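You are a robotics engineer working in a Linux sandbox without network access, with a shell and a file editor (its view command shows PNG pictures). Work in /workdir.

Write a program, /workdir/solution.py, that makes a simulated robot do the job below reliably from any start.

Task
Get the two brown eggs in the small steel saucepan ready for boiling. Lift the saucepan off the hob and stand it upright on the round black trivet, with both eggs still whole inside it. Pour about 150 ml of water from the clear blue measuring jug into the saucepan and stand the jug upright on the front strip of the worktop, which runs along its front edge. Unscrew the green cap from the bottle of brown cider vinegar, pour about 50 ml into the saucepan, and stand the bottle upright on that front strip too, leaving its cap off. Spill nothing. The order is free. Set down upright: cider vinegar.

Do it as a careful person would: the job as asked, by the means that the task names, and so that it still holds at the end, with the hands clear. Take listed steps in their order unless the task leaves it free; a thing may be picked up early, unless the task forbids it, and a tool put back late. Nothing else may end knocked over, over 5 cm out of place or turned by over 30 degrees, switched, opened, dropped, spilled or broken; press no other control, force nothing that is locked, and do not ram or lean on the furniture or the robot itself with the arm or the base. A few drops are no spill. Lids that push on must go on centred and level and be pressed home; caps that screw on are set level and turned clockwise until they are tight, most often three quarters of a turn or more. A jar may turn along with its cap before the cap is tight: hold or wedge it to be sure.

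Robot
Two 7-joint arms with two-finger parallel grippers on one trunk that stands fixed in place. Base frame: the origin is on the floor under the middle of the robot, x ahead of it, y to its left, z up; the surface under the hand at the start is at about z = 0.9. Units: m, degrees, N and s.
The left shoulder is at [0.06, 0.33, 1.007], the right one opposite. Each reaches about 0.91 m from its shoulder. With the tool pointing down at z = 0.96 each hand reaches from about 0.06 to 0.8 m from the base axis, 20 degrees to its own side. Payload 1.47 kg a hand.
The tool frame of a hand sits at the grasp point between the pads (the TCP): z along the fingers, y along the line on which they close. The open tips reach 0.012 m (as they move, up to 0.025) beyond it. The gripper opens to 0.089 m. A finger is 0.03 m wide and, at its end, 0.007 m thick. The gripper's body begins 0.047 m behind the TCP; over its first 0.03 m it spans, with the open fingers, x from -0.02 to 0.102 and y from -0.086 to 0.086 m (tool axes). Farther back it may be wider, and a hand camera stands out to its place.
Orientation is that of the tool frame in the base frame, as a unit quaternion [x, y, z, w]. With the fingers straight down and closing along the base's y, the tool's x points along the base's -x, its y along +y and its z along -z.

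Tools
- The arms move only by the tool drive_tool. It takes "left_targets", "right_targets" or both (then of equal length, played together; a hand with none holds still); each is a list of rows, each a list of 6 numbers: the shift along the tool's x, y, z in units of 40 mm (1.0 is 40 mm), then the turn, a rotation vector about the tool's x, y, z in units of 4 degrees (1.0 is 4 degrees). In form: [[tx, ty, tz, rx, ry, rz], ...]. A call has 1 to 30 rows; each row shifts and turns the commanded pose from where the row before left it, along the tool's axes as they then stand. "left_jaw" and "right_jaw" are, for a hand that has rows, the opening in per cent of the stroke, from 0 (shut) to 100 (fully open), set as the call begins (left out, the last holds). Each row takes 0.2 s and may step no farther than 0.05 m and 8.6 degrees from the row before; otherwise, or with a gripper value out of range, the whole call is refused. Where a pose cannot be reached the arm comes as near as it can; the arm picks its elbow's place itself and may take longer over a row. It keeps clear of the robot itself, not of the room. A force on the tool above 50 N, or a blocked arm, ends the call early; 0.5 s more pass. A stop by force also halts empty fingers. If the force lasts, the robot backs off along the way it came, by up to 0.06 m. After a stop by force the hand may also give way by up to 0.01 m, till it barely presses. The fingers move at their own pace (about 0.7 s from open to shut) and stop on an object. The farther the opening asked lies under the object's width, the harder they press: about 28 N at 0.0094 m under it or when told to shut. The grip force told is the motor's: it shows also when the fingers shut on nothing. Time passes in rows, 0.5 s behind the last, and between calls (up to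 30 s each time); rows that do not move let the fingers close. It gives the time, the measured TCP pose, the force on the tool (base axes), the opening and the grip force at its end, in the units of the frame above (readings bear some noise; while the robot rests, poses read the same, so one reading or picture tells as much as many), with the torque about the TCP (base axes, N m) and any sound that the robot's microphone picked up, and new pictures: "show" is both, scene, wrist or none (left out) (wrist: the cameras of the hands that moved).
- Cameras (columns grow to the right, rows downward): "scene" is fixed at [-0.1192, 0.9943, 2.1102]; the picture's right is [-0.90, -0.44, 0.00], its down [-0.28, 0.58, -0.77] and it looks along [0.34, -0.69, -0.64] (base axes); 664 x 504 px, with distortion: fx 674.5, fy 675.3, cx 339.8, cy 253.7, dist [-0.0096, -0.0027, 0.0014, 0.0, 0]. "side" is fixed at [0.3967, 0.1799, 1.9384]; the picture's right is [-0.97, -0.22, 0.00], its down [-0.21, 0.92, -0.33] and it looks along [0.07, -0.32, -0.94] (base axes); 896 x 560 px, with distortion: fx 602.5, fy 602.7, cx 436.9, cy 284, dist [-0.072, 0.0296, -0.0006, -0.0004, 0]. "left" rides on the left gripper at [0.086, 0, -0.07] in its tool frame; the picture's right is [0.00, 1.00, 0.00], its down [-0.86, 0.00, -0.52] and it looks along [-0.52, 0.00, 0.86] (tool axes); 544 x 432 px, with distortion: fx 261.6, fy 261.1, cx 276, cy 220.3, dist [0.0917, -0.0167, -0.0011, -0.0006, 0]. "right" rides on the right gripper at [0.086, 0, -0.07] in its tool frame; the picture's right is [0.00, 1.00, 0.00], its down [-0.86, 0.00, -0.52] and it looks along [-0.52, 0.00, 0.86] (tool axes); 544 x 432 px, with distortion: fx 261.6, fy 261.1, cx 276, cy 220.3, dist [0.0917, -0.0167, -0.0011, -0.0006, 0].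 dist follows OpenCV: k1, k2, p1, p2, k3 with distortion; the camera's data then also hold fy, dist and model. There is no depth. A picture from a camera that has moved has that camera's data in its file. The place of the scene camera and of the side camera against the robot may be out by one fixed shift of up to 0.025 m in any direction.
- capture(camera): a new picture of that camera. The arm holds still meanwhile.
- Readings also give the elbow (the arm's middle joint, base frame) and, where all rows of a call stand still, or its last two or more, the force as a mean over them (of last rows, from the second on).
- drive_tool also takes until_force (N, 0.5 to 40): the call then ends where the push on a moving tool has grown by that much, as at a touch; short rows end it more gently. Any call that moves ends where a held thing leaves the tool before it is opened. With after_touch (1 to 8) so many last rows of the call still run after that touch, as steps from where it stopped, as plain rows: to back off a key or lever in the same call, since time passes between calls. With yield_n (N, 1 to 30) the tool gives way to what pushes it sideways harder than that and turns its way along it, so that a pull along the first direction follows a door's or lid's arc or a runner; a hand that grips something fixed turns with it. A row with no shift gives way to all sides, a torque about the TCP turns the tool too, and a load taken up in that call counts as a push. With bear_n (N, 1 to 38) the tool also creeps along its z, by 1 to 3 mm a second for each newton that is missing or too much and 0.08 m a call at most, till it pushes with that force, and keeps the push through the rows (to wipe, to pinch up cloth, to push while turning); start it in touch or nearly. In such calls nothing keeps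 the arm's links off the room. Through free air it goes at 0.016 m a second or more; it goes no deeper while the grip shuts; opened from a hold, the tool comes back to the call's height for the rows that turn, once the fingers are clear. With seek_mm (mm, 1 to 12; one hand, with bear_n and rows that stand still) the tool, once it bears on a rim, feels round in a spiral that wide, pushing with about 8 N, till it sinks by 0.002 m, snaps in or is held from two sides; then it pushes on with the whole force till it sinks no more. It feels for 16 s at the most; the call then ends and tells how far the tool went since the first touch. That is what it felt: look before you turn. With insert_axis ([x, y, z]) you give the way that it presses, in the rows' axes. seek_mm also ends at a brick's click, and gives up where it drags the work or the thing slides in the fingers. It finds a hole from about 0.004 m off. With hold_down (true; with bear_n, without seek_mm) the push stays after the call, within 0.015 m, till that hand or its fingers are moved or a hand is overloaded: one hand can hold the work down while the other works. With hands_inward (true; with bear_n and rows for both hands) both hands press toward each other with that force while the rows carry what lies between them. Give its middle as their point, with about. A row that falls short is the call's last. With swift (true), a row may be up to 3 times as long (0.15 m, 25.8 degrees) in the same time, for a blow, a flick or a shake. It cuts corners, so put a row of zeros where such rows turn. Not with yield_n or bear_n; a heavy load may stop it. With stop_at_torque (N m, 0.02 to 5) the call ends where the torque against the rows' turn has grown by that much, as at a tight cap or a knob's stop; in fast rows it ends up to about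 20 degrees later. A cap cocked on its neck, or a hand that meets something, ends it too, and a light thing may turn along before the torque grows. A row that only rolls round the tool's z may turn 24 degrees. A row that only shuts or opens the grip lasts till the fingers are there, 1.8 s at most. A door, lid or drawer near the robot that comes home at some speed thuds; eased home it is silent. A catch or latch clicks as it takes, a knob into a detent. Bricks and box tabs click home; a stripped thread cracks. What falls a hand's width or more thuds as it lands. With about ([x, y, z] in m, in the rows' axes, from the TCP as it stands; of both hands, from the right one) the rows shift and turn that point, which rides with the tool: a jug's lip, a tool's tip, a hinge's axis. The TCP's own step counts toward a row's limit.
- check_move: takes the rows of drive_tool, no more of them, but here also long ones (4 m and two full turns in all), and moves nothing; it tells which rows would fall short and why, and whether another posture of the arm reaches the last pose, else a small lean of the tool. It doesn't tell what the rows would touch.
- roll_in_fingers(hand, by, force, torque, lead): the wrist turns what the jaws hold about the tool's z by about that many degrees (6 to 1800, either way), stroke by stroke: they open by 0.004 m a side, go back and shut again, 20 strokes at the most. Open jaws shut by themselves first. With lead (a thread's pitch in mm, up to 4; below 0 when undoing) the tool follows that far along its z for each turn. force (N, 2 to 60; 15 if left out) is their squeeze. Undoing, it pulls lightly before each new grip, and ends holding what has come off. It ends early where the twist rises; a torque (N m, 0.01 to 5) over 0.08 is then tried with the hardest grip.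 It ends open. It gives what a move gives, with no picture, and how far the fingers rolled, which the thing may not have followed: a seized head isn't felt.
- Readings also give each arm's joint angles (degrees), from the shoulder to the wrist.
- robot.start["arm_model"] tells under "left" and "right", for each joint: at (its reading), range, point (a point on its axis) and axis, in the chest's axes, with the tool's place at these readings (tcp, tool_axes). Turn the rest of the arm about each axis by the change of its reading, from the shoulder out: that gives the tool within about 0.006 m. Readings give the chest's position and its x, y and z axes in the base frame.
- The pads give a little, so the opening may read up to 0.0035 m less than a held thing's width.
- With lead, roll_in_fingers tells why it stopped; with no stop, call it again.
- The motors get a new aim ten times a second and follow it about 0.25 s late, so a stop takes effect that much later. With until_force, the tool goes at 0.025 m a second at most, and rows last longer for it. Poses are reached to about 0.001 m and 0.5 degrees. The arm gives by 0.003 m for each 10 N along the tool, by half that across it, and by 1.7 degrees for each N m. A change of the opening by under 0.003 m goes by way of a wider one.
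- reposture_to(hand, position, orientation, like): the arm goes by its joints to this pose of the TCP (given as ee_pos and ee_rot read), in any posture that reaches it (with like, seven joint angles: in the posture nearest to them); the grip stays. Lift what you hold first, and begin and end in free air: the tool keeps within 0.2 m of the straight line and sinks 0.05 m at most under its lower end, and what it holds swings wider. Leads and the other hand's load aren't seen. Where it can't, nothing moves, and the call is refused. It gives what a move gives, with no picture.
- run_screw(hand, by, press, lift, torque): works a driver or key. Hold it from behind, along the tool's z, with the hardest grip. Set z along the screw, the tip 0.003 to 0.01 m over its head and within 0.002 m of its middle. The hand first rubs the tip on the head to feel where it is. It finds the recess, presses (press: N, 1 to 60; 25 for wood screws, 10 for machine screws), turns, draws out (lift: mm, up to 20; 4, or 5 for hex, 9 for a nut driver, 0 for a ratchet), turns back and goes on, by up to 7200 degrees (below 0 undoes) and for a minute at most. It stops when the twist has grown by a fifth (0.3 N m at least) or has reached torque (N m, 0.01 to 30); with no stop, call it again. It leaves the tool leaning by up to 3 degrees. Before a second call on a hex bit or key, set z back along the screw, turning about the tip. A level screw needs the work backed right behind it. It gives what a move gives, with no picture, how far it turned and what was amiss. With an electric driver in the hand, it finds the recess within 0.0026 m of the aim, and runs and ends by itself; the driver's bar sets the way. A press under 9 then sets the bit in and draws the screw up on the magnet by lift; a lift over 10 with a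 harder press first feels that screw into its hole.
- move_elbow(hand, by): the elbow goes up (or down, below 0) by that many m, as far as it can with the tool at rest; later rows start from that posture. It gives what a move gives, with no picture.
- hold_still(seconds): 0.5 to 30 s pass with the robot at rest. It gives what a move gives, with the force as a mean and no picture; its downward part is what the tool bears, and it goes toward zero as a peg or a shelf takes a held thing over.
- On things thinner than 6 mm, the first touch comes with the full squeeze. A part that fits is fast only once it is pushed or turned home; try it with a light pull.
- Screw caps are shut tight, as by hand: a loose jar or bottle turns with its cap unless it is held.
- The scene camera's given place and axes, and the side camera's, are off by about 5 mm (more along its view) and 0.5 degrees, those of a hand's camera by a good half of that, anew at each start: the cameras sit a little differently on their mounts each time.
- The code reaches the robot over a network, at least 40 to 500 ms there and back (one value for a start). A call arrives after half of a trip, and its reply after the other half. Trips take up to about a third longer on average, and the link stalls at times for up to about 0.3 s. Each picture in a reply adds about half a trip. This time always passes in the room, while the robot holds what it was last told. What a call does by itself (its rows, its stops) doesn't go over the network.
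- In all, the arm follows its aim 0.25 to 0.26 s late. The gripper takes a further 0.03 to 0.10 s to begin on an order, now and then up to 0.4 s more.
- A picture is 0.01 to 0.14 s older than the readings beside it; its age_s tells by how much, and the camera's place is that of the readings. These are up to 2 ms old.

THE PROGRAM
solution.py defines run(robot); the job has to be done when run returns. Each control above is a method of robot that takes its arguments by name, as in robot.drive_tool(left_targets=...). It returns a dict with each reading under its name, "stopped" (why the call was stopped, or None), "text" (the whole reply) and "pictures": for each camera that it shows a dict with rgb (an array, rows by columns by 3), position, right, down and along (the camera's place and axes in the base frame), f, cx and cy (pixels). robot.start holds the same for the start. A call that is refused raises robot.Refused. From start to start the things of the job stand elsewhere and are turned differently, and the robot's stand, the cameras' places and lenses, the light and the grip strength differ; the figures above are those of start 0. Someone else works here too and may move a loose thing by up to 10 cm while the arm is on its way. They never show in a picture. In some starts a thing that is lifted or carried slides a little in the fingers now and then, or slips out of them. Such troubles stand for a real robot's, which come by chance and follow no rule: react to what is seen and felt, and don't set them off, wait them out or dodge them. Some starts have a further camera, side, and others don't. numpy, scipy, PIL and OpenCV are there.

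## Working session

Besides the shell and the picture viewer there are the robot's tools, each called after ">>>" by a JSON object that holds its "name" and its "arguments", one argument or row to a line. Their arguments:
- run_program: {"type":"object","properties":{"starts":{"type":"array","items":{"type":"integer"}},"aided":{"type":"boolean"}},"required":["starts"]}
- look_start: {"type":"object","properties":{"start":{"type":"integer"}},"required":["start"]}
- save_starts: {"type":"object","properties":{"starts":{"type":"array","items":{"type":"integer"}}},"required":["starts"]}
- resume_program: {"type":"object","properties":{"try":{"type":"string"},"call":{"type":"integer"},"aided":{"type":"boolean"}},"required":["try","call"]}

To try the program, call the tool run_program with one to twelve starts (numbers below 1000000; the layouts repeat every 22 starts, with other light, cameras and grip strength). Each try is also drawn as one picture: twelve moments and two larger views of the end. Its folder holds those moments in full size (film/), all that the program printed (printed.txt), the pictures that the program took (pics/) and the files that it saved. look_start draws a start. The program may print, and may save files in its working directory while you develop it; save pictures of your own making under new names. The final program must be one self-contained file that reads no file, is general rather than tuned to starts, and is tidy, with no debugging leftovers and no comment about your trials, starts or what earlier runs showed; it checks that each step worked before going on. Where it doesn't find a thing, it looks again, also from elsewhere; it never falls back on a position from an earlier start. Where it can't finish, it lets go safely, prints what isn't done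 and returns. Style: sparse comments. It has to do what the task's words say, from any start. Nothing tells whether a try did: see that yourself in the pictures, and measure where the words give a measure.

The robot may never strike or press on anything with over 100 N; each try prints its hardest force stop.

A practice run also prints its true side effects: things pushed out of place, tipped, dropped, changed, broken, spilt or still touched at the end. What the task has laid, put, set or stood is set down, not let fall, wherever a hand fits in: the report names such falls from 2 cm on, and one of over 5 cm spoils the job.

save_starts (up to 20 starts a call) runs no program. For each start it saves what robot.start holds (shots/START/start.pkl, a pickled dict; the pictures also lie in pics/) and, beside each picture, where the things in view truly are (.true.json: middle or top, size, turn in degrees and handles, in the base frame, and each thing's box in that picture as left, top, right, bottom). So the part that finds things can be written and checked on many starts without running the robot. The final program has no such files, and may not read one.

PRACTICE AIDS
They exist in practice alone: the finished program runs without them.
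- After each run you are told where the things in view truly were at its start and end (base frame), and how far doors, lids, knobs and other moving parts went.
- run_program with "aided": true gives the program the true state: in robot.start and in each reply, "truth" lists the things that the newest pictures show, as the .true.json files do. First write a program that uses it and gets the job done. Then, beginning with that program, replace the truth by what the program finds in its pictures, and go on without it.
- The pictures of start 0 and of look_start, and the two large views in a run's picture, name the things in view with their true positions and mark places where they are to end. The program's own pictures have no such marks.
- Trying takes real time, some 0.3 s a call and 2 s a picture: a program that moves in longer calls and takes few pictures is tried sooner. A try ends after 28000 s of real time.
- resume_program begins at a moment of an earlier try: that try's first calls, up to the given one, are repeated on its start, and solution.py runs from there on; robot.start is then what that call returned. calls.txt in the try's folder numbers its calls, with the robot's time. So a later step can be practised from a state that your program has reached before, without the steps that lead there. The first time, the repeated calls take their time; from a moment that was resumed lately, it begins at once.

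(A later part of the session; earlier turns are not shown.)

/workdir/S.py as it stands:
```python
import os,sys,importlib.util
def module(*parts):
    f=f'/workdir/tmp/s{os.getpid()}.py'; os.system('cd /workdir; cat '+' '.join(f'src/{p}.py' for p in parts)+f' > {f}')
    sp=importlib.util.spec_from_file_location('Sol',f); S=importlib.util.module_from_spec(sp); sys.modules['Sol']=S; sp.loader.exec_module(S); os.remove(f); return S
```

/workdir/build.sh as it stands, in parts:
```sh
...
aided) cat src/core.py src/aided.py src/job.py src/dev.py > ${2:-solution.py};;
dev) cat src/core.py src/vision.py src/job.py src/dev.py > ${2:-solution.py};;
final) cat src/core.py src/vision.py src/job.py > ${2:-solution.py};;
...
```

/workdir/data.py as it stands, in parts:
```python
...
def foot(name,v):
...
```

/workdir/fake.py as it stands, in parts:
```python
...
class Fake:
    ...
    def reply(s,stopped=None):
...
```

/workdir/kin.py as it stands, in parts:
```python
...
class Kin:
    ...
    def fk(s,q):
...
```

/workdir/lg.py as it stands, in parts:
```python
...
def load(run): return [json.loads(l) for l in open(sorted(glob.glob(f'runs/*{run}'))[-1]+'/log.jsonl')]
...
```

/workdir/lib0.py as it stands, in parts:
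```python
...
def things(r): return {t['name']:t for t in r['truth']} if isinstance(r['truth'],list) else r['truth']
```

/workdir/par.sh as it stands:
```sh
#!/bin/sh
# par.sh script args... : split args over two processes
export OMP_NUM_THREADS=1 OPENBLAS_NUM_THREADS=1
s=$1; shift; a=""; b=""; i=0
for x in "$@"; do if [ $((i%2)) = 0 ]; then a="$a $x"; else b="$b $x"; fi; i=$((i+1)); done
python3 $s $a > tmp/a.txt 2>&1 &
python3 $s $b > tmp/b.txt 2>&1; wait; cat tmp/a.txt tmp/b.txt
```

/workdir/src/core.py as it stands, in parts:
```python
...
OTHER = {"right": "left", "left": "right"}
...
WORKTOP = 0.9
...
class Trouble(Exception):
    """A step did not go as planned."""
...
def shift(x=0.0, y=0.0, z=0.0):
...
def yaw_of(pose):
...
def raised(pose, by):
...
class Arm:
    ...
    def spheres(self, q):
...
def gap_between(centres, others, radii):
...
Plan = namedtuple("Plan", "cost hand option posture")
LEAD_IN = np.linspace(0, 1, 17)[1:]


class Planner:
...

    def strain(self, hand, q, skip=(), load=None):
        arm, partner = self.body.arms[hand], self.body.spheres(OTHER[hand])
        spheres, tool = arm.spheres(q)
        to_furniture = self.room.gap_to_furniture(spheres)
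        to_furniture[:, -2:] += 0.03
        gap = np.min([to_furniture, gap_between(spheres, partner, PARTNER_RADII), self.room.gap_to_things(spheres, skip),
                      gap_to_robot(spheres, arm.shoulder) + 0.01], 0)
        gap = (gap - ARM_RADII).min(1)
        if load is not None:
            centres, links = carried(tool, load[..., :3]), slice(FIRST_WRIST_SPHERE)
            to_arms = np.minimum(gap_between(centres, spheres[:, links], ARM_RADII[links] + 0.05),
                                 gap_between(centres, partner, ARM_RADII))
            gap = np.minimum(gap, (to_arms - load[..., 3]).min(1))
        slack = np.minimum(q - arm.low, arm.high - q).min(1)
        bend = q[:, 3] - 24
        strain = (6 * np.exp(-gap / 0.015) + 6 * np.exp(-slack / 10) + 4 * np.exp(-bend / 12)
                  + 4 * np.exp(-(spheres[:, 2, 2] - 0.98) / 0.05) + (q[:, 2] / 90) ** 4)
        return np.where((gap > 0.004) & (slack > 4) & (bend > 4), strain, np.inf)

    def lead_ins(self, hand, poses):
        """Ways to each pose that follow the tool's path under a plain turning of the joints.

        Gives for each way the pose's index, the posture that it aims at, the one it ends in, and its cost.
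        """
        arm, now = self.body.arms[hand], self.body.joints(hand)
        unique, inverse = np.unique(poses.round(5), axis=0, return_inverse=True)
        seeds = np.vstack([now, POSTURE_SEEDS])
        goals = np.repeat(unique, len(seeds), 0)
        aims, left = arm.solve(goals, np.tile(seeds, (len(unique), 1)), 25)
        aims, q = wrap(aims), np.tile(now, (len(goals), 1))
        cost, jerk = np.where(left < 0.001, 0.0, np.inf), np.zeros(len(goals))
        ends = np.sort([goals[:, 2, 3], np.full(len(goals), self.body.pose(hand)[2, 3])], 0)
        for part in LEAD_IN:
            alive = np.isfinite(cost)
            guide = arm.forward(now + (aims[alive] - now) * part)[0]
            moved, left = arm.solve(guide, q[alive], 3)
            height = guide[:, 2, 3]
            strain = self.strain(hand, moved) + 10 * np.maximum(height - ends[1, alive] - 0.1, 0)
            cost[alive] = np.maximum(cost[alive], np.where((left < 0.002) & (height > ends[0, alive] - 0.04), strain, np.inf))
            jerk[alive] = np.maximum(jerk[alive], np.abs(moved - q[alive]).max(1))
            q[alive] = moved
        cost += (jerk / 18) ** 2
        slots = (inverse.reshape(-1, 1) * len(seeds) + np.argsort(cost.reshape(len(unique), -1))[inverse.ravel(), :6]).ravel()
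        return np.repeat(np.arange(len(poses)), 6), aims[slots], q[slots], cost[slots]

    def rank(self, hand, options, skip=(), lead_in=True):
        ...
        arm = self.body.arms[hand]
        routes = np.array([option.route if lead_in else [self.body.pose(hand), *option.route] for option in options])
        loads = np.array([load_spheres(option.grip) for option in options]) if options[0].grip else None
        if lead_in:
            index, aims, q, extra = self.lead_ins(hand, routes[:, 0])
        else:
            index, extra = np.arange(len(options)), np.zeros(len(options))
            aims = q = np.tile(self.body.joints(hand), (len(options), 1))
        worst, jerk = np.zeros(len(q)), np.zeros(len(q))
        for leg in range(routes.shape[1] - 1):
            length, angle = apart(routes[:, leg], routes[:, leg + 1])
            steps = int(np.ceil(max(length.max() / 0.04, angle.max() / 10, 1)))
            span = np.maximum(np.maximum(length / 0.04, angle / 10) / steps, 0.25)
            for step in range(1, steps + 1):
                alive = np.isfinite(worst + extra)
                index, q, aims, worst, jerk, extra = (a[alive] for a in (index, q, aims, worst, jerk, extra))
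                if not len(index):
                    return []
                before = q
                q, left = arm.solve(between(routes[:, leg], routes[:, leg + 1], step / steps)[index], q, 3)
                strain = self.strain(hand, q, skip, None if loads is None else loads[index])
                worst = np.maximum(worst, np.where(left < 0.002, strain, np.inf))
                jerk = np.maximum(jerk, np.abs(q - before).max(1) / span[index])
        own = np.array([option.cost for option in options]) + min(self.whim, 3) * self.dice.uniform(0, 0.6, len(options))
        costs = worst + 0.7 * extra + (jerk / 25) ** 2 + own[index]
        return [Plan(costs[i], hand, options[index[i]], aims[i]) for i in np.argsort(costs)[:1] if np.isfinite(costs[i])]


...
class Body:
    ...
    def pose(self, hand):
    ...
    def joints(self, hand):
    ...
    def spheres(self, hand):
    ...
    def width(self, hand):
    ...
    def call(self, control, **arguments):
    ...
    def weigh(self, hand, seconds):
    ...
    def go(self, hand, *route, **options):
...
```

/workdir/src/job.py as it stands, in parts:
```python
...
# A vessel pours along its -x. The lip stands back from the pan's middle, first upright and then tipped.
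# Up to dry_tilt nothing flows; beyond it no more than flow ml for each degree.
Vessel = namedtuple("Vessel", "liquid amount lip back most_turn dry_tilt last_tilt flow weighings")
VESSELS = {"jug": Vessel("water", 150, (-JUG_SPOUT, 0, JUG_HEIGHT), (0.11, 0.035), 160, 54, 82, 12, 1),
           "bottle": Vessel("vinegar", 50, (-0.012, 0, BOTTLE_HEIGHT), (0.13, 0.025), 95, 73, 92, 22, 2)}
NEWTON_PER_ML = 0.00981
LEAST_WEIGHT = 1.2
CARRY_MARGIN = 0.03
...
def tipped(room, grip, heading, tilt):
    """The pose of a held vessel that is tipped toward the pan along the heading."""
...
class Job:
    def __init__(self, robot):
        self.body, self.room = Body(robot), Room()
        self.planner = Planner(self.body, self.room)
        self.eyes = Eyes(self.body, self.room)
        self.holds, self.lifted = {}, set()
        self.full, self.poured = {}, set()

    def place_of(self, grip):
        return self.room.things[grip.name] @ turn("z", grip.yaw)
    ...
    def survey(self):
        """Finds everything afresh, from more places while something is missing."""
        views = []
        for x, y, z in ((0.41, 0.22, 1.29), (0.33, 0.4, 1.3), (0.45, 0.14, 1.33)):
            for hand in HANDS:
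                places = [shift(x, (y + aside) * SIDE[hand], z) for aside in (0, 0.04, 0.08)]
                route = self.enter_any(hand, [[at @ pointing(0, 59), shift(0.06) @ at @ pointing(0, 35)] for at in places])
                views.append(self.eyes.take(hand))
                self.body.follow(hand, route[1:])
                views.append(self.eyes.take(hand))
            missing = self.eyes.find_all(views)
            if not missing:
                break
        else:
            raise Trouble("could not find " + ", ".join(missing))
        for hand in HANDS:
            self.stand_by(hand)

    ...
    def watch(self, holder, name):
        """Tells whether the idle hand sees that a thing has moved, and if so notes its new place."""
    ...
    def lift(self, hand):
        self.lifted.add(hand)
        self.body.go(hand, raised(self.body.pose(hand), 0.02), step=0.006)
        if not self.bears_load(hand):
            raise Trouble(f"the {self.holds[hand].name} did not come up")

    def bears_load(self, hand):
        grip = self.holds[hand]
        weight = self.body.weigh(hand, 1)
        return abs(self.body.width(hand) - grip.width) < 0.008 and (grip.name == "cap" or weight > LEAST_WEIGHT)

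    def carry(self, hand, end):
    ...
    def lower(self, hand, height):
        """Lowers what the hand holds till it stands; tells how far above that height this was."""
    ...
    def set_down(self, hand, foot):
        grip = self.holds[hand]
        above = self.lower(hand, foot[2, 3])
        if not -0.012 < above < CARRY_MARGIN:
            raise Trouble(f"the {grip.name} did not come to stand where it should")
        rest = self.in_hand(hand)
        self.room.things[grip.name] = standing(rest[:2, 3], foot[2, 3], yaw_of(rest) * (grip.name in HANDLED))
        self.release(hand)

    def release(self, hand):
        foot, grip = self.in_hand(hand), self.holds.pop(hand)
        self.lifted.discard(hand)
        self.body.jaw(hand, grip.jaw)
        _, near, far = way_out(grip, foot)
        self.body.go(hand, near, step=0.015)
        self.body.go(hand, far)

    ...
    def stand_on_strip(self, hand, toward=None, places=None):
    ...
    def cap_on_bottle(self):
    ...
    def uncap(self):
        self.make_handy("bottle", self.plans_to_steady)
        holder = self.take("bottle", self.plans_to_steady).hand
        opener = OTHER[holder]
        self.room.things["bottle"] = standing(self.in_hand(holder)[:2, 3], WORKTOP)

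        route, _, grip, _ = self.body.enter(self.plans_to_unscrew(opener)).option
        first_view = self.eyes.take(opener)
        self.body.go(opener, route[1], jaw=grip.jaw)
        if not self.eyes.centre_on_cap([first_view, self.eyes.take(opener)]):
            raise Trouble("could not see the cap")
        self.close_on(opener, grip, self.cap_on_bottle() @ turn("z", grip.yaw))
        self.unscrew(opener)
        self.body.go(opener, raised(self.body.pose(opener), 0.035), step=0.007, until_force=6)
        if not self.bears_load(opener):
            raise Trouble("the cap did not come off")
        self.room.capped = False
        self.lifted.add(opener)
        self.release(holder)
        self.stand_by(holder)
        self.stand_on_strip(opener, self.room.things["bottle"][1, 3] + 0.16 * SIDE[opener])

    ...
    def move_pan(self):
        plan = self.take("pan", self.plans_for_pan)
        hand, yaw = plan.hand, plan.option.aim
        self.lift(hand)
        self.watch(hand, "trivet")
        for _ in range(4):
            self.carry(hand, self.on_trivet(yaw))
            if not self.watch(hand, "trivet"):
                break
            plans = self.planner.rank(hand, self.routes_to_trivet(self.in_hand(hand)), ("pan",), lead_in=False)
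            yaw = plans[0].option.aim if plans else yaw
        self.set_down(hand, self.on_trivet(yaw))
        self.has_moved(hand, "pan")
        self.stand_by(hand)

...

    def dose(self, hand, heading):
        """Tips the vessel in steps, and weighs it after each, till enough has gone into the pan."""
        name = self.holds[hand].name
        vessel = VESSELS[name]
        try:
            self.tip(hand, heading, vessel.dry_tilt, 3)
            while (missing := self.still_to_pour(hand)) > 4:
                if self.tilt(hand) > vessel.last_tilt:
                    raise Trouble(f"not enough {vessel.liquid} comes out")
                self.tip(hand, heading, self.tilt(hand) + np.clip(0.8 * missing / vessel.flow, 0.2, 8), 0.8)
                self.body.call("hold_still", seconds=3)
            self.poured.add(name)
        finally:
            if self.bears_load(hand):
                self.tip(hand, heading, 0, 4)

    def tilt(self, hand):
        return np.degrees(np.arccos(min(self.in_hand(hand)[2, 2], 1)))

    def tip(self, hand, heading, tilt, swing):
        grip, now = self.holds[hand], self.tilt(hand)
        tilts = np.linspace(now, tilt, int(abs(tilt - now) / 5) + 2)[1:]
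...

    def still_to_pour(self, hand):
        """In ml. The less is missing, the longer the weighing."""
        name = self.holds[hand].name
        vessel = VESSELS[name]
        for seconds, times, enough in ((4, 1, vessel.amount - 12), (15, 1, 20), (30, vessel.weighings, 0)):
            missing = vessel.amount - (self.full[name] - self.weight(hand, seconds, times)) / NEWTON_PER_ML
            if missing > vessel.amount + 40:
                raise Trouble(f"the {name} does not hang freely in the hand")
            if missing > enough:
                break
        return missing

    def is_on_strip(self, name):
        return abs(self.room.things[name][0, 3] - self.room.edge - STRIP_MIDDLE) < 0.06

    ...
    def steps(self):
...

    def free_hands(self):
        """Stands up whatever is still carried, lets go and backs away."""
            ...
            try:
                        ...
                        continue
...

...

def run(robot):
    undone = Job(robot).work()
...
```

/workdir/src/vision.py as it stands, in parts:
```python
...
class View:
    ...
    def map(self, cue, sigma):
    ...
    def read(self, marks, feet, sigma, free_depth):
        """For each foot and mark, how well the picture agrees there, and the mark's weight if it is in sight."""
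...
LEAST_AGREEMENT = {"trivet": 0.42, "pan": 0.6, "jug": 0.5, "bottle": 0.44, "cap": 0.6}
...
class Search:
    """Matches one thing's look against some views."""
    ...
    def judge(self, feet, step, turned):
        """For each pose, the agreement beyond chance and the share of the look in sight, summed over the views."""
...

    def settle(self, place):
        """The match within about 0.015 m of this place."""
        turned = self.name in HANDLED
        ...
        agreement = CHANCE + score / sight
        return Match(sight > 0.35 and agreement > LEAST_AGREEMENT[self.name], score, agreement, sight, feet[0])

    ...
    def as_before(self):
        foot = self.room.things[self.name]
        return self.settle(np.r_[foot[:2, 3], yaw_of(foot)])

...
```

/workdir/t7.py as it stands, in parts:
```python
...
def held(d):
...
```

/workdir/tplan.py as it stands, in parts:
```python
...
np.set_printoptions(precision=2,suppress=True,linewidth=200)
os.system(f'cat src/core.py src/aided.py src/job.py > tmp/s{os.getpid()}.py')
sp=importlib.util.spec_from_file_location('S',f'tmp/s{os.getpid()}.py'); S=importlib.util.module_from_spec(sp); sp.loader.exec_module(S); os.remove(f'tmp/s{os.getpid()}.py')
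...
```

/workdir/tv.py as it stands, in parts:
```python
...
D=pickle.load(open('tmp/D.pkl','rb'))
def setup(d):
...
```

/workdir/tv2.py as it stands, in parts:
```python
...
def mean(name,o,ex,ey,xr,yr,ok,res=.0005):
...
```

```bash
cd /workdir && export OMP_NUM_THREADS=1; cat > pourlog2.py <<'EOF'
import sys,numpy as np
from lg import load
from scipy.spatial.transform import Rotation as R
for run in sys.argv[2:]:
    L=[e for e in load(run) if 'reply' in e]; print('\n==',run,end=''); on=False
    for e in L:
        r=e['reply']; st=e['stack']
        if 'lift' in st and e['call']=='drive_tool':
            h='left' if 'left_targets' in e['args'] else 'right'; up=R.from_quat(r[h+'_ee_rot']).inv().apply([0,0,1]); on=(r[h+'_grip_width']>.058)==(sys.argv[1]=='b') and 'pour' in st
        elif not on: continue
        elif 'tip' in st and e['call']=='drive_tool':
            t=np.degrees(np.arccos(R.from_quat(r[h+'_ee_rot']).apply(up)[2])); show=t>(79 if sys.argv[1]=='b' else 65)
            if show: print(f' | {t:.2f}',end='')
        elif e['call']=='hold_still':
            t=np.degrees(np.arccos(min(1,R.from_quat(r[h+'_ee_rot']).apply(up)[2])))
            if t<2 and e['args']['seconds']>5 or t>(79 if sys.argv[1]=='b' else 65): print(f" {-r[h+'_mean force'][2]:.2f}({e['args']['seconds']})"+(f'[{t:.2f}]' if e['args']['seconds']==3 else ''),end='')
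EOF
python pourlog2.py b start204 start205 start209 start208 start211 start212 start214 start216 | cut -c1-420;  python pourlog2.py j start204 start205 start209 start208 start211 start212 start214 start216 | cut -c1-420
```

```text
== start204 7.40(30) 7.37(30) 7.38(30) | 79.40 7.37(3)[79.35] 7.22(4) 7.37(15) | 81.38 7.37(3)[81.38] 7.16(4) 7.01(15) 7.09(30) 7.08(30) | 81.81 7.03(3)[81.81] 7.07(4) 7.00(15) 7.06(30) 7.01(30) | 82.50 7.15(3)[82.42] 6.98(4) 6.82(15) 6.90(30) 6.84(30) 6.81(1)
== start205 7.40(30) 7.35(30) 7.33(30) | 79.98 7.28(3)[79.98] 7.37(4) | 81.76 7.19(3)[81.61] 7.12(4) 6.98(15) 6.93(30) 6.94(30) | 82.06 6.71(3)[82.06] 6.91(4) 6.96(15) 6.90(30) 6.93(30) | 82.30 6.83(3)[82.30] 6.93(4) 6.77(15) 6.77(30) 6.77(30) 6.95(1)
== start209 7.37(30) 7.37(30) 7.36(30) | 80.11 7.33(3)[80.11] 7.40(4) | 82.23 7.01(3)[82.02] 7.06(4) 6.94(15) 6.89(30) 6.92(30) 6.77(1)
== start208 7.39(30) 7.33(30) 7.40(30) | 79.03 7.35(3)[79.03] 7.26(4) | 80.69 7.39(3)[80.69] 7.39(4) | 82.33 7.08(3)[82.33] 6.97(4) 6.90(15) 6.85(30) 6.92(30) 7.04(1)
== start211 7.31(30) 7.35(30) 7.41(30) | 80.60 7.20(3)[80.60] 7.32(4) | 82.38 6.88(3)[82.38] 6.95(4) 6.89(15) 6.87(30) 6.85(30) 7.12(1)
== start212 7.38(30) 7.34(30) 7.37(30) | 80.37 7.15(3)[80.37] 7.24(4) 7.13(15) | 81.47 7.10(3)[81.47] 7.10(4) 7.08(15) | 82.42 6.95(3)[82.42] 6.75(4) 6.81(15) 6.75(30) 6.74(30) 6.66(1)
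== start214 7.38(30) 7.35(30) 7.34(30) | 80.02 7.36(3)[80.01] 7.38(4) | 82.28 7.10(3)[82.20] 6.91(4) 6.90(15) 6.92(30) 6.89(30) 7.07(1)
== start216 7.33(30) 7.38(30) 7.39(30) | 80.16 7.26(3)[80.16] 7.19(4) 7.27(15) | 81.80 7.05(3)[81.80] 7.00(4) 6.95(15) 6.98(30) 6.94(30) | 82.23 6.83(3)[82.23] 6.96(4) 6.82(15) 6.76(30) 6.81(30) 6.88(1)

== start204 4.02(30) 4.03(30) | 70.16 2.99(3)[70.14] 2.88(4) 2.79(15) | 71.69 2.71(3)[71.69] 2.53(4) 2.66(15) 2.70(30) | 72.18 2.46(3)[72.18] 2.66(4) 2.55(15) 2.62(30) | 73.17 2.44(3)[73.17] 2.59(4) 2.45(15) 2.42(30) 2.39(1)
== start205 4.05(30) 4.01(30) | 69.45 3.06(3)[69.45] 2.89(4) 2.78(15) | 71.01 2.63(3)[71.01] 2.66(4) 2.71(15) 2.67(30) | 71.80 2.68(3)[71.83] 2.56(4) 2.59(15) 2.53(30) 2.51(1)
== start209 4.01(30) 3.99(30) | 69.69 3.08(3)[69.69] 3.07(4) 2.75(15) | 71.08 2.80(3)[71.04] 2.65(4) 2.58(15) 2.58(30) | 71.54 2.45(3)[71.54] 2.60(4) 2.55(15) 2.54(30) 2.63(1)
== start208 4.01(30) 4.03(30) | 69.50 3.13(3)[69.50] 2.98(4) 2.84(15) | 71.68 2.85(3)[71.68] 2.57(4) 2.55(15) 2.57(30) 2.48(1)
== start211 4.08(30) 4.03(30) | 68.99 3.26(3)[68.96] 3.01(4) 3.00(15) | 71.96 2.76(3)[71.96] 2.71(4) 2.61(15) 2.68(30) | 72.55 2.66(3)[72.60] 2.44(4) 2.55(15) 2.52(30) 2.56(1)
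== start212 3.97(30) 3.98(30) | 69.74 3.03(3)[69.74] 2.83(4) 2.83(15) | 72.09 2.63(3)[72.13] 2.70(4) 2.58(15) 2.51(30) 2.00(1)
== start214 4.07(30) 4.06(30) | 69.42 3.30(3)[69.42] 3.05(4) 3.06(15) | 72.51 2.69(3)[72.51] 2.68(4) 2.63(15) 2.62(30) 2.57(1)
== start216 3.99(30) 4.06(30) | 69.61 3.08(3)[69.61] 2.99(4) 2.85(15) | 71.67 2.53(3)[71.67] 2.69(4) 2.57(15) 2.59(30) 2.59(1)
```

```bash
cd /workdir && export OMP_NUM_THREADS=1 OPENBLAS_NUM_THREADS=1; cat > t8.py <<'EOF'
from t7 import *
from itertools import product
def one(i):
    d=D[i]; k=held(d); n=k[:3] if 'jug' in k else k; eyes,v=setup(d); room=eyes.room; true=d['things'][n]
    if d['tilt'][n]>6: return None
    room.things={}
    s=S.Search(room,n,[v]); off=np.array(list(product(np.arange(-.006,.0061,.003),np.arange(-.006,.0061,.003),np.arange(-.04,.041,.002))))
    feet=np.array([S.shift(*o)@true for o in off]); sc,si=s.judge(feet,.002,True); b=(sc/si).argmax()
    far=np.abs(off[:,2]-off[b,2])>.011
    return k,i,off[b,2]*1000,sc[b]/si[b]+.2,(sc/si)[far].max()+.2,si[b],d['run']
if __name__=='__main__':
    from multiprocessing import Pool
    R=[r for r in Pool(2).map(one,[i for i,d in enumerate(D) if held(d) and '_carry_look' in d['stack']]) if r]
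    for k in('pan','jugtop','jugside','bottle'):
        a=np.array([r[2:6] for r in R if r[0]==k]); print(k,'dz',a[:,0].astype(int).tolist()); print('   agree',a[:,1].min().round(2),np.median(a[:,1]).round(2),'rival',a[:,2].max().round(2),np.median(a[:,2]).round(2),'sight',a[:,3].min().round(2))
EOF
python t8.py 2>&1 | tail | cut -c1-260
```

```text
pan dz [4, 4, -1, -1, -5, 0, 2, -1, -9, -9, 2, 2, 6, 6, 4, -1, -1, -1, 0, -1, -5, -7, -1, 0]
   agree 0.83 0.9 rival 0.79 0.75 sight 0.49
jugtop dz [6, 4, 4, 4, 2, 2, 2, 2, 4, 4, 2, 4, 2, 2, 2, 0, 0, 2, -5, -5, -5, -5, 6, 6, 6, 6, 6, 6, -1, -1, -1, 0, 0, -1, -1, 0, -1, 0, -1, -1, 18, 16, 6, 20, 18, 8]
   agree 0.75 0.82 rival 0.86 0.71 sight 0.31
jugside dz [4, 4, -1, -1, 4, 6, 6, 4]
   agree 0.49 0.54 rival 0.44 0.38 sight 0.35
bottle dz [0, 2, 2, 10, -25, -1, -1, -1, -1, 0, 0, 20, -25, -3, -13, 0, -7, -1, -3, -7, -3, 2, 0, -15, 4, 8, 8, -17, -11, -15, 2, -11, 2, -1, 0, -25, -29, -3, -1, -29, -7, -3, -3, -11, -25, -13, -15, 8]
   agree 0.41 0.51 rival 0.55 0.46 sight 0.31
```

```bash
cd /workdir && export OMP_NUM_THREADS=1 OPENBLAS_NUM_THREADS=1; cat > t8.py <<'EOF'
from t7 import *
from itertools import product
def one(i):
    d=D[i]; o=S.OTHER[d['hand']]; k=held({**d,'hand':o}); n=k[:3] if 'jug' in k else k; eyes,v=setup(d); room=eyes.room; true=d['things'][n]
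    s=S.Search(room,n,[v]); off=np.array([(0,0,z) for z in np.arange(-.04,.041,.002)])
    feet=np.array([S.shift(*o)@true for o in off]); sc,si=s.judge(feet,.004,True); b=sc.argmax()
    far=np.abs(off[:,2]-off[b,2])>.011
    return k[:3]+('2' if 'watch' in D[i-1]['stack'] or 'watch' in D[i-3]['stack'] and d['run'][2]=='7' else '1'),i,off[b,2]*1000,sc[b]/si[b]+.2,(sc/si)[far].max()+.2,si[b],d['run']
if __name__=='__main__':
    from multiprocessing import Pool
    R=[r for r in Pool(2).map(one,[i for i,d in enumerate(D) if 'watch' in d['stack'] and not d['run'].startswith('006')]) if r]
    for k in sorted({r[0] for r in R}):
        a=np.array([r[2:6] for r in R if r[0]==k]); print(k,' '.join(f'{x[0]:.0f}({x[1]:.1f},{x[3]:.1f})' for x in a))
EOF
python t8.py 2>&1 | tail | cut -c1-360
```

```text
bot1 10(0.5,0.6) 0(0.8,0.6) 10(0.7,0.6) 2(0.7,0.5) 0(0.5,0.6) 2(0.4,0.6) 6(0.7,0.6) 6(0.4,0.6) 10(0.5,0.6) 6(0.5,0.6) 2(0.5,0.5) 8(0.7,0.4) 2(0.5,0.6) 0(0.4,0.6) 6(0.6,0.6) 12(0.5,0.6) 6(0.5,1.0) 6(0.4,0.6) 10(0.7,0.6) 6(0.5,0.6)
bot2 10(0.8,0.5) 4(0.6,0.6) 10(0.7,0.6) 2(0.5,0.7) -2(0.7,0.7) -4(0.5,0.7) 10(0.5,0.8) 4(0.8,0.5) 10(0.8,0.5) 4(0.8,0.5) 0(0.4,0.9) 10(0.7,0.6) -2(0.7,0.7) -2(0.6,0.6) 4(0.7,0.5) 10(0.8,0.6) -40(0.2,0.0) 0(0.4,0.5) 8(0.8,0.6) 4(0.7,0.6)
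jug1 -6(0.7,0.7) -4(0.5,0.7) -12(0.8,0.6) 4(0.8,0.5) -2(0.8,0.7) 0(0.9,0.5) 12(0.5,0.9) 6(0.8,0.7) -2(0.9,0.7) -2(0.7,0.4) -2(1.0,0.5) 0(0.9,0.5) -4(0.8,0.7) 2(0.9,0.5) 0(0.7,0.7) -4(0.9,0.7) 4(0.9,0.4) -2(0.8,0.5) 4(0.9,0.5) -4(0.8,0.5)
jug2 -2(0.7,0.7) -4(0.6,0.7) -10(0.8,0.8) 2(0.8,0.6) -6(0.7,0.6) 0(0.8,0.6) 8(0.5,0.8) 4(0.5,0.5) -4(0.8,0.7) -2(0.8,0.7) -2(0.8,0.7) 0(0.8,0.5) -6(0.7,0.5) 2(0.8,0.6) -2(0.7,0.8) -4(0.8,0.7) 6(0.7,0.7) -2(0.9,0.8) 4(0.8,0.8) 0(0.8,0.7)
pan1 -2(0.6,0.2) -28(0.8,0.2) -22(0.9,0.2) -40(0.6,0.3) -40(0.6,0.3) -30(0.7,0.2) -18(1.0,0.2) 2(0.7,0.3) -2(0.6,0.1) -2(0.7,0.4) -12(0.5,0.3) -34(0.7,0.2) -38(0.7,0.3) -30(0.7,0.2) 4(0.6,0.1) 2(0.7,0.1) -4(0.6,0.2) -4(0.5,0.5) -28(0.9,0.2) -38(0.6,0.2)
pan2 -4(0.8,0.8) 0(1.0,0.8) 6(0.9,0.8) 0(1.0,0.8) -8(0.9,0.8) -4(0.9,0.8) 6(0.9,0.8) 2(0.9,0.8) -2(0.8,0.8) 0(0.9,0.8) 0(0.9,0.8) 2(0.9,0.8) -6(1.0,0.8) -4(0.8,0.8) -2(0.8,0.8) 0(0.8,0.8) -2(0.9,0.6) -8(0.8,0.5) 4(0.9,0.8) 0(0.9,0.8)
```

```bash
cd /workdir && cat > mc.py <<'EOF'
import numpy as np
rng=np.random.default_rng(0)
def sim(amount,slope,onset,dry,flow,gain,tol,aim,n,minstep,maxstep):
    on=onset+rng.normal(0,.4); sl=slope*rng.uniform(.9,1.15); t=dry; V=0; ref=rng.normal(0,14/np.sqrt(30*(n+1))); T=0
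    while True:
        for s,enough in((4,amount-12),(15,20),(30*n,0)):
            m=amount-(V+ref+rng.normal(0,14/np.sqrt(s))); T+=s
            if m>enough: break
        if m<=tol: return V,T
        t+=np.clip(gain*(m-aim)/flow,minstep,maxstep)+rng.normal(0,.15); T+=7; V=max(V,sl*(t+rng.normal(0,.2)-on))
for P in[(22,.8,4,0,2,.2),(22,.8,6,0,2,.2),(26,.8,6,0,2,.15),(28,.8,5,2,2,.1),(28,.8,6,2,2,.1),(28,.7,5,2,2,.1),(28,.8,6,4,2,.1),(28,.7,4,2,2,.05),(28,.8,5,3,2,.05),(28,.8,7,2,1,.1)]:
    R=np.array([sim(50,21,79.9,75,*P,2) for _ in range(4000)]); print(P,np.percentile(R[:,0],[.5,5,50,95,99.5]).round(1),'P(|e|>10)',(abs(R[:,0]-50)>10).mean(),'P>7.5',(abs(R[:,0]-50)>7.5).mean(),'T',R[:,1].mean().round())
for P in[(12,.8,4,0,1,.2),(14,.8,6,0,1,.2),(14,.8,7,0,1,.2)]:
    R=np.array([sim(150,14.5,61.5,54,*P,8) for _ in range(4000)]); print(P,np.percentile(R[:,0],[.5,5,50,95,99.5]).round(1),'T',R[:,1].mean().round())
EOF
python mc.py
```

```text
(22, 0.8, 4, 0, 2, 0.2) [42.5 45.  51.7 62.2 67.9] P(|e|>10) 0.09175 P>7.5 0.16925 T 213.0
(22, 0.8, 6, 0, 2, 0.2) [40.4 43.2 50.2 60.9 68. ] P(|e|>10) 0.0695 P>7.5 0.16175 T 195.0
(26, 0.8, 6, 0, 2, 0.15) [40.7 43.  49.4 59.3 65.8] P(|e|>10) 0.043 P>7.5 0.12275 T 230.0
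(28, 0.8, 5, 2, 2, 0.1) [40.9 43.4 49.2 58.3 66.2] P(|e|>10) 0.02775 P>7.5 0.09075 T 279.0
(28, 0.8, 6, 2, 2, 0.1) [40.1 42.6 48.3 58.  65. ] P(|e|>10) 0.02925 P>7.5 0.105 T 263.0
(28, 0.7, 5, 2, 2, 0.1) [40.8 43.2 48.9 57.6 63. ] P(|e|>10) 0.0215 P>7.5 0.08175 T 313.0
(28, 0.8, 6, 4, 2, 0.1) [40.1 42.2 48.  56.6 62.4] P(|e|>10) 0.02075 P>7.5 0.097 T 285.0
(28, 0.7, 4, 2, 2, 0.05) [41.6 44.  49.3 57.7 63.8] P(|e|>10) 0.02425 P>7.5 0.06775 T 336.0
(28, 0.8, 5, 3, 2, 0.05) [41.  43.2 48.9 57.8 64.3] P(|e|>10) 0.025 P>7.5 0.079 T 292.0
(28, 0.8, 7, 2, 1, 0.1) [37.9 40.9 47.7 57.5 64.6] P(|e|>10) 0.053 P>7.5 0.169 T 183.0
(12, 0.8, 4, 0, 1, 0.2) [141.2 144.8 151.9 161.2 166.3] T 129.0
(14, 0.8, 6, 0, 1, 0.2) [139.8 142.9 149.7 158.7 165.2] T 133.0
(14, 0.8, 7, 0, 1, 0.2) [138.2 141.7 149.3 158.4 163.6] T 128.0
```

```bash
cd /workdir && python - <<'EOF'
import pickle,glob,json,numpy as np
P=[];Q=[]
for n in range(40):
    s=pickle.load(open(f'shots/{n}/start.pkl','rb')); P.append(s['left_ee_pos']+s['right_ee_pos']); Q.append(s['left_joint angles']+s['right_joint angles'])
for f in glob.glob('runs/00[678]*/log.jsonl'):
    s=json.loads(open(f).readline())['reply']; P.append(s['left_ee_pos']+s['right_ee_pos']); Q.append(s['left_joint angles']+s['right_joint angles'])
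P=np.array(P);Q=np.array(Q); print(len(P),P.min(0),P.max(0)); print(Q.min(0),Q.max(0)); print(np.abs(P[:18]-P[22:40]).max())
EOF
python - <<'EOF'
import os; os.chdir('/workdir')
j=open('src/job.py').read()
def rep(a,b):
    global j
    assert j.count(a)==1,(a,j.count(a))
    j=j.replace(a,b)
rep('''# Up to dry_tilt nothing flows; beyond it no more than flow ml for each degree.''','''# Up to dry_tilt nothing flows; beyond it well under flow ml for each degree.''')
rep('(0.11, 0.035), 160, 54, 82, 12, 1)','(0.11, 0.025), 160, 54, 82, 17, 1)')
rep('(0.13, 0.025), 95, 73, 92, 22, 2)','(0.13, 0.02), 95, 75, 92, 38, 2)')
rep('self.holds, self.lifted = {}, set()','self.holds, self.lifted_from = {}, {}')
rep('''        self.lifted.add(hand)
        self.body.go(hand, raised(self.body.pose(hand), 0.02), step=0.006)
        if not self.bears_load(hand):
            raise Trouble(f"the {self.holds[hand].name} did not come up")

    def bears_load(self, hand):
        grip = self.holds[hand]
        weight = self.body.weigh(hand, 1)
        return abs(self.body.width(hand) - grip.width) < 0.008 and (grip.name == "cap" or weight > LEAST_WEIGHT)
''','''        name = self.holds[hand].name
        self.lifted_from[hand] = self.room.things[name]
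        self.body.go(hand, raised(self.body.pose(hand), CARRY_MARGIN), step=0.006)
        if not self.bears_load(hand):
            del self.lifted_from[hand]
            raise Trouble(f"the {name} did not come up")

    def grasps(self, hand):
        return abs(self.body.width(hand) - self.holds[hand].width) < 0.008

    def bears_load(self, hand):
        return self.body.weigh(hand, 1) > LEAST_WEIGHT and self.grasps(hand)
''')
rep('-0.012 < above < CARRY_MARGIN:','-0.012 < above < CARRY_MARGIN + 0.008:')
rep('self.lifted.discard(hand)','self.lifted_from.pop(hand, None)')
rep('''        if not self.bears_load(opener):
            raise Trouble("the cap did not come off")
        self.room.capped = False
        self.lifted.add(opener)
''','''        if not self.grasps(opener):
            raise Trouble("the cap did not come off")
        self.room.capped = False
        self.lifted_from[opener] = self.cap_on_bottle()
''')
rep('''        self.lift(hand)
        if name not in self.full:
            self.full[name] = self.weight(hand, 30, VESSELS[name].weighings + 1)
        self.watch(hand, "pan")
        self.carry(hand, tipped(self.room, grip, heading, 0))
        if self.watch(hand, "pan"):
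            raise Trouble("the pan has moved")
''','''        self.lift(hand)
        weight = self.weight(hand, 5)
        self.watch(hand, "pan")
        self.carry(hand, tipped(self.room, grip, heading, 0))
        if abs(self.weight(hand, 5) - weight) > 0.4:
            raise Trouble(f"the {name} has slid down in the fingers")
        if name not in self.full:
            self.full[name] = self.weight(hand, 30, VESSELS[name].weighings + 1)
        if self.watch(hand, "pan"):
            raise Trouble("the pan has moved")
''')
rep('(missing := self.still_to_pour(hand)) > 4:','(missing := self.still_to_pour(hand)) > 5:')
rep('np.clip(0.8 * missing / vessel.flow, 0.2, 8), 0.8)','min(missing / vessel.flow, 7), 0.8)')
rep('self.body.call("hold_still", seconds=3)','self.body.call("hold_still", seconds=5)')
rep('''            if self.bears_load(hand):
                self.tip(hand, heading, 0, 4)''','''            if self.grasps(hand):
                self.tip(hand, heading, 0, 4)''')
a=j.index('    def free_hands'); b=j.index('def run(robot)')
j=j[:a]+'''    def put_away(self, hand):
        """Stands a carried thing on the strip, or the saucepan where it stood before."""
        grip, weight = self.holds[hand], self.body.weigh(hand, 2)
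        self.body.go(hand, raised(self.body.pose(hand), 0.015), step=0.006)
        if self.body.weigh(hand, 2) > weight + 0.5:
            # It had slid down in the fingers till it rested on something.
            self.holds[hand] = grip._replace(tool=raised(grip.tool, CARRY_MARGIN))
        if grip.name == "pan":
            self.carry(hand, self.lifted_from[hand])
            self.set_down(hand, self.lifted_from[hand])
        else:
            self.stand_on_strip(hand)

    def free_hands(self):
        """Sets down whatever is still carried, lets go and backs away."""
        for hand in sorted(self.holds, key=lambda hand: hand in self.lifted_from):
            try:
                if hand in self.lifted_from and self.grasps(hand):
                    self.put_away(hand)
            except Trouble as trouble:
                print(trouble)
                if hand in self.holds and self.grasps(hand):
                    self.lower(hand, WORKTOP)
            if hand in self.holds:
                self.release(hand)

    def open_steps(self):
        return [step for step in self.steps() if not (self.surveyed and step.done())]

    def work(self):
        """Does the open steps; after trouble, and at the end, it looks at everything again. Tells what is left."""
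        for _ in range(8):
            try:
                self.free_hands()
                self.survey()
                if not self.open_steps():
                    return []
                while steps := self.open_steps():
                    steps[0].do()
                    if not steps[0].done():
                        raise Trouble(f"failed to {steps[0].goal}")
            except (Trouble, self.body.robot.Refused) as trouble:
                print("Trying again:", trouble)
                self.planner.whim += 1
        try:
            self.free_hands()
        except (Trouble, self.body.robot.Refused) as trouble:
            print(trouble)
        return [step.goal for step in self.open_steps()] or ["check the result"]


'''+j[b:]
rep('''        self.full, self.poured = {}, set()
''','''        self.full, self.poured = {}, set()
        self.surveyed = False
''')
rep('''            raise Trouble("could not find " + ", ".join(missing))
''','''            raise Trouble("could not find " + ", ".join(missing))
        self.surveyed = True
''')
open('src/job.py','w').write(j)
j=open('src/vision.py').read()
rep('''    def settle(self, place):
        """The match within about 0.015 m of this place."""''','''    def settle(self, place, trust=0.0):
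        """The match within about 0.015 m of this place."""''')
rep('agreement > LEAST_AGREEMENT[self.name], score','agreement + trust > LEAST_AGREEMENT[self.name], score')
rep('self.settle(np.r_[foot[:2, 3], yaw_of(foot)])','self.settle(np.r_[foot[:2, 3], yaw_of(foot)], 0.05)')
open('src/vision.py','w').write(j)
EOF
grep -n "lifted" src/*.py | cut -c1-150
```

```text
64 [ 0.2244  0.0445  1.2438  0.2484 -0.4633  1.2437] [ 0.4592  0.3446  1.3444  0.4623 -0.0189  1.3251]
[ -63.1  -44.1  -28.8   48.6  -23.2  109.2 -147.3  -68.8  -48.   -36.2
   25.4  -38.2  109.2 -153.1] [ 88.2  16.2  26.2  99.6  19.2 135.1 147.   82.   30.3  25.5  97.2  13.3
 134.8 151.6]
0.4152
src/job.py:100:        self.holds, self.lifted_from = {}, {}
src/job.py:191:        self.lifted_from[hand] = self.room.things[name]
src/job.py:194:            del self.lifted_from[hand]
src/job.py:228:        self.lifted_from.pop(hand, None)
src/job.py:333:        self.lifted_from[opener] = self.cap_on_bottle()
src/job.py:489:            self.carry(hand, self.lifted_from[hand])
src/job.py:490:            self.set_down(hand, self.lifted_from[hand])
src/job.py:496:        for hand in sorted(self.holds, key=lambda hand: hand in self.lifted_from):
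src/job.py:498:                if hand in self.lifted_from and self.grasps(hand):
```

```bash
cd /workdir && python - <<'EOF'
j=open('src/job.py').read()
def rep(a,b):
    global j
    assert j.count(a)==1,(a,j.count(a))
    j=j.replace(a,b)
a=j.index('    def dose(self'); b=j.index('    def tilt(self')
j=j[:a]+'''    def dose(self, hand, heading):
        """Tips the vessel in steps, and weighs it after each, till enough has gone into the pan."""
        name = self.holds[hand].name
        vessel = VESSELS[name]
        try:
            self.tip(hand, heading, self.dry_tilts[name], 3)
            while (missing := self.still_to_pour(hand)) > 5:
                if self.tilt(hand) > vessel.last_tilt:
                    raise Trouble(f"not enough {vessel.liquid} comes out")
                self.dry_tilts[name] = self.tilt(hand) - 2
                self.tip(hand, heading, self.tilt(hand) + min(missing / vessel.flow, 7), 0.8)
                self.body.call("hold_still", seconds=5)
        finally:
            if self.grasps(hand):
                self.tip(hand, heading, 0, 4)
        if self.gone(hand, 15) < vessel.amount - 20:
            raise Trouble(f"too little {vessel.liquid} has gone into the pan")
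        self.poured.add(name)
        print(f"Poured {vessel.amount - missing:.0f} ml of {vessel.liquid}.")

'''+j[b:]
a=j.index('    def still_to_pour'); b=j.index('    def is_on_strip')
j=j[:a]+'''    def gone(self, hand, seconds, times=1):
        """How many ml have left the held vessel."""
        name = self.holds[hand].name
        volume = (self.full[name] - self.weight(hand, seconds, times)) / NEWTON_PER_ML
        if volume < -40:
            raise Trouble(f"the {name} does not hang freely in the hand")
        return volume

    def still_to_pour(self, hand):
        """In ml. The less is missing, the longer the weighing."""
        vessel = VESSELS[self.holds[hand].name]
        for seconds, times, enough in ((4, 1, vessel.amount - 12), (15, 1, 20), (30, vessel.weighings, 0)):
            missing = vessel.amount - self.gone(hand, seconds, times)
            if missing > enough:
                break
        return missing

'''+j[b:]
rep('''        self.surveyed = False
''','''        self.dry_tilts = {name: vessel.dry_tilt for name, vessel in VESSELS.items()}
        self.surveyed = False
''')
open('src/job.py','w').write(j)
EOF
cat > tstart.py <<'EOF'
"""first survey from all known start poses and from mixed ones"""
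import sys,pickle,glob,json,numpy as np
from S import module; S=module('core','aided','job')
from fake import Fake
Q=[]
for n in range(40):
    s=pickle.load(open(f'shots/{n}/start.pkl','rb')); Q.append((n,s['left_joint angles'],s['right_joint angles']))
for f in sorted(glob.glob('runs/0*/log.jsonl')):
    s=json.loads(open(f).readline()).get('reply')
    if s: Q.append((int(f.split('start')[1].split('/')[0]),s['left_joint angles'],s['right_joint angles']))
def one(k):
    rng=np.random.default_rng(k); n,l,r=Q[k%len(Q)]
    if k>=len(Q): r=Q[rng.integers(len(Q))][2]
    f=Fake(n%22,S); f.q={'left':np.array(l),'right':np.array(r)}; f.c={h:f.K[h].fk(f.q[h])[:2] for h in f.K}; r0=f.reply(); f.start={**f.start,**{k:v for k,v in r0.items() if k!='truth'}}
    job=S.Job(f); gap=(S.gap_between(job.body.spheres('left'),job.body.spheres('right'),S.ARM_RADII)-S.ARM_RADII).min(); costs=[]
    enter=job.body.enter
    def ent(plans):
        costs.append(round(float(plans[0].cost),1) if plans else None); return enter(plans)
    job.body.enter=ent
    try: job.survey(); ok=True
    except S.Trouble as t: ok=False
    return k,n,ok,round(float(gap),3),costs,f.log
if __name__=='__main__':
    from multiprocessing import Pool
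    R=Pool(2).map(one,range(len(Q)*int(sys.argv[1]))); print(len(R),'min gap of real starts',sorted(r[3] for r in R[:len(Q)])[:6])
    for r in R:
        if not r[2] or max(r[4])>4 or r[5]: print(r)
EOF
export OMP_NUM_THREADS=1 OPENBLAS_NUM_THREADS=1; time python tstart.py 3 2>&1 | tail -40 | cut -c1-200
```

```text
192 min gap of real starts [0.035, 0.063, 0.071, 0.079, 0.08, 0.083]
(78, 14, False, -0.027, [None], [])
(79, 15, False, -0.016, [None], [])
(83, 19, False, -0.029, [None], [])
(98, 34, False, -0.001, [None], [])
(107, 124, False, -0.024, [None], [])
(125, 212, False, -0.051, [None], [])
(161, 33, False, -0.019, [None], [])
(171, 124, False, -0.038, [None], [])
(182, 213, False, -0.033, [None], [])
real	2m32.802s
user	4m49.696s
sys	0m0.867s
```

```bash
cd /workdir && python - <<'EOF'
j=open('src/core.py').read()
def rep(a,b):
    global j
    assert j.count(a)==1,(a,j.count(a))
    j=j.replace(a,b)
rep('''    def strain(self, hand, q, skip=(), load=None):
''','''    def margins(self, hand, q, skip=(), load=None):
        """For each posture: the clearance, the joints' slack, the elbow's bend and its height."""
''')
rep('''        bend = q[:, 3] - 24
        strain = (6 * np.exp(-gap / 0.015) + 6 * np.exp(-slack / 10) + 4 * np.exp(-bend / 12)
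                  + 4 * np.exp(-(spheres[:, 2, 2] - 0.98) / 0.05) + (q[:, 2] / 90) ** 4)
        return np.where((gap > 0.004) & (slack > 4) & (bend > 4), strain, np.inf)
''','''        return np.stack([gap, slack, q[:, 3] - 24, spheres[:, 2, 2] - 0.98], 1)

    def excuse(self, hand, skip=()):
        """What the arm lacks of its margins already; it is let off so much while it leaves."""
        return np.maximum(2 * LEAST_MARGINS - self.margins(hand, self.body.joints(hand)[None], skip), 0)

    def strain(self, hand, q, excuse, skip=(), load=None):
        margins = self.margins(hand, q, skip, load) + excuse
        strain = np.exp(-margins / (0.015, 10, 12, 0.05)) @ (6, 6, 4, 4) + (q[:, 2] / 90) ** 4
        return np.where(np.all(margins > LEAST_MARGINS, 1), strain, np.inf)
''')
rep('''LEAD_IN = np.linspace(0, 1, 17)[1:]
''','''LEAD_IN = np.linspace(0, 1, 17)[1:]
LEAST_MARGINS = np.array([0.004, 4, 4, -1])
''')
rep('''        for part in LEAD_IN:
''','''        excuse = self.excuse(hand)
        for part in LEAD_IN:
''')
rep('self.strain(hand, moved) + 10','self.strain(hand, moved, excuse * (part < 0.5)) + 10')
rep('''        worst, jerk = np.zeros(len(q)), np.zeros(len(q))
''','''        worst, jerk = np.zeros(len(q)), np.zeros(len(q))
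        excuse = self.excuse(hand, skip) * (not lead_in)
''')
rep('self.strain(hand, q, skip, None if','self.strain(hand, q, excuse * (leg < 3), skip, None if')
open('src/core.py','w').write(j)
EOF
export OMP_NUM_THREADS=1 OPENBLAS_NUM_THREADS=1; time python tstart.py 2 2>&1 | tail -40 | cut -c1-200; time ./par.sh tplan.py 0 1 2 3 4 5 6 7 8 9 2>&1 | tail -30 | cut -c1-330
```

```text
128 min gap of real starts [0.035, 0.063, 0.071, 0.079, 0.08, 0.083]
0  ok sim 968 cpu 49 r:bottle h97 >None c0.6 | l:cap h-20 >None c1.6 | r:pan h5 >165 c1.9 | r:jug80 h66 >135 c2.0 | !Poured 147 ml of water. | l:bottle h-106 >340 c4.5 | !Poured 45 ml of vinegar. []
2  ok sim 971 cpu 50 r:bottle h76 >None c0.9 | l:cap h-70 >None c1.9 | r:pan h5 >165 c2.0 | r:jug80 h95 >120 c1.6 | !Poured 147 ml of water. | l:bottle h-86 >340 c4.5 | !Poured 45 ml of vinegar. []
4  ok sim 994 cpu 97 r:bottle h71 >None c2.6 | l:cap h-10 >None c2.0 | l:pan h4 >210 c1.3 | r:jug80 h8 >None c0.2 | r:jug36 h-30 >75 c3.5 | !Poured 147 ml of water. | l:bottle h-51 >320 c5.2 | !Poured 45 ml of vinegar. []
6  ok sim 970 cpu 46 r:bottle h40 >None c1.8 | l:cap h-70 >None c1.7 | l:pan h5 >195 c1.6 | r:jug80 h-69 >120 c1.9 | !Poured 147 ml of water. | l:bottle h-70 >320 c5.0 | !Poured 45 ml of vinegar. []
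8  ok sim 1012 cpu 83 r:bottle h74 >None c1.6 | l:cap h-70 >None c1.7 | l:pan h4 >210 c1.4 | r:jug80 h32 >None c0.2 | l:jug80 h-175 >60 c3.0 | !Poured 147 ml of water. | l:bottle h-49 >320 c5.0 | !Poured 45 ml of vinegar. []
1  ok sim 968 cpu 47 r:bottle h82 >None c1.0 | l:cap h-70 >None c1.7 | r:pan h4 >180 c1.6 | r:jug80 h15 >120 c2.0 | !Poured 147 ml of water. | l:bottle h-81 >0 c4.5 | !Poured 45 ml of vinegar. []
3  ok sim 972 cpu 49 r:bottle h86 >None c1.0 | l:cap h-70 >None c1.8 | l:pan h4 >195 c1.4 | r:jug80 h86 >135 c2.7 | !Poured 147 ml of water. | l:bottle h-55 >300 c5.1 | !Poured 45 ml of vinegar. []
5  ok sim 976 cpu 47 r:bottle h22 >None c2.1 | l:cap h-70 >None c2.0 | l:pan h4 >195 c2.1 | r:jug80 h-173 >120 c4.3 | !Poured 147 ml of water. | l:bottle h-64 >320 c5.2 | !Poured 45 ml of vinegar. []
7  ok sim 968 cpu 48 r:bottle h86 >None c0.9 | l:cap h-70 >None c1.7 | l:pan h4 >195 c1.1 | r:jug80 h48 >120 c2.5 | !Poured 147 ml of water. | l:bottle h-61 >300 c5.0 | !Poured 45 ml of vinegar. []
9  ok sim 973 cpu 48 r:bottle h91 >None c0.8 | l:cap h10 >None c1.6 | r:pan h4 >195 c1.2 | l:jug80 h-133 >60 c4.3 | !Poured 147 ml of water. | l:bottle h-71 >300 c4.9 | !Poured 45 ml of vinegar. []
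real	2m3.777s
user	3m59.471s
sys	0m0.735s

real	5m25.780s
user	9m14.400s
sys	0m2.069s
```

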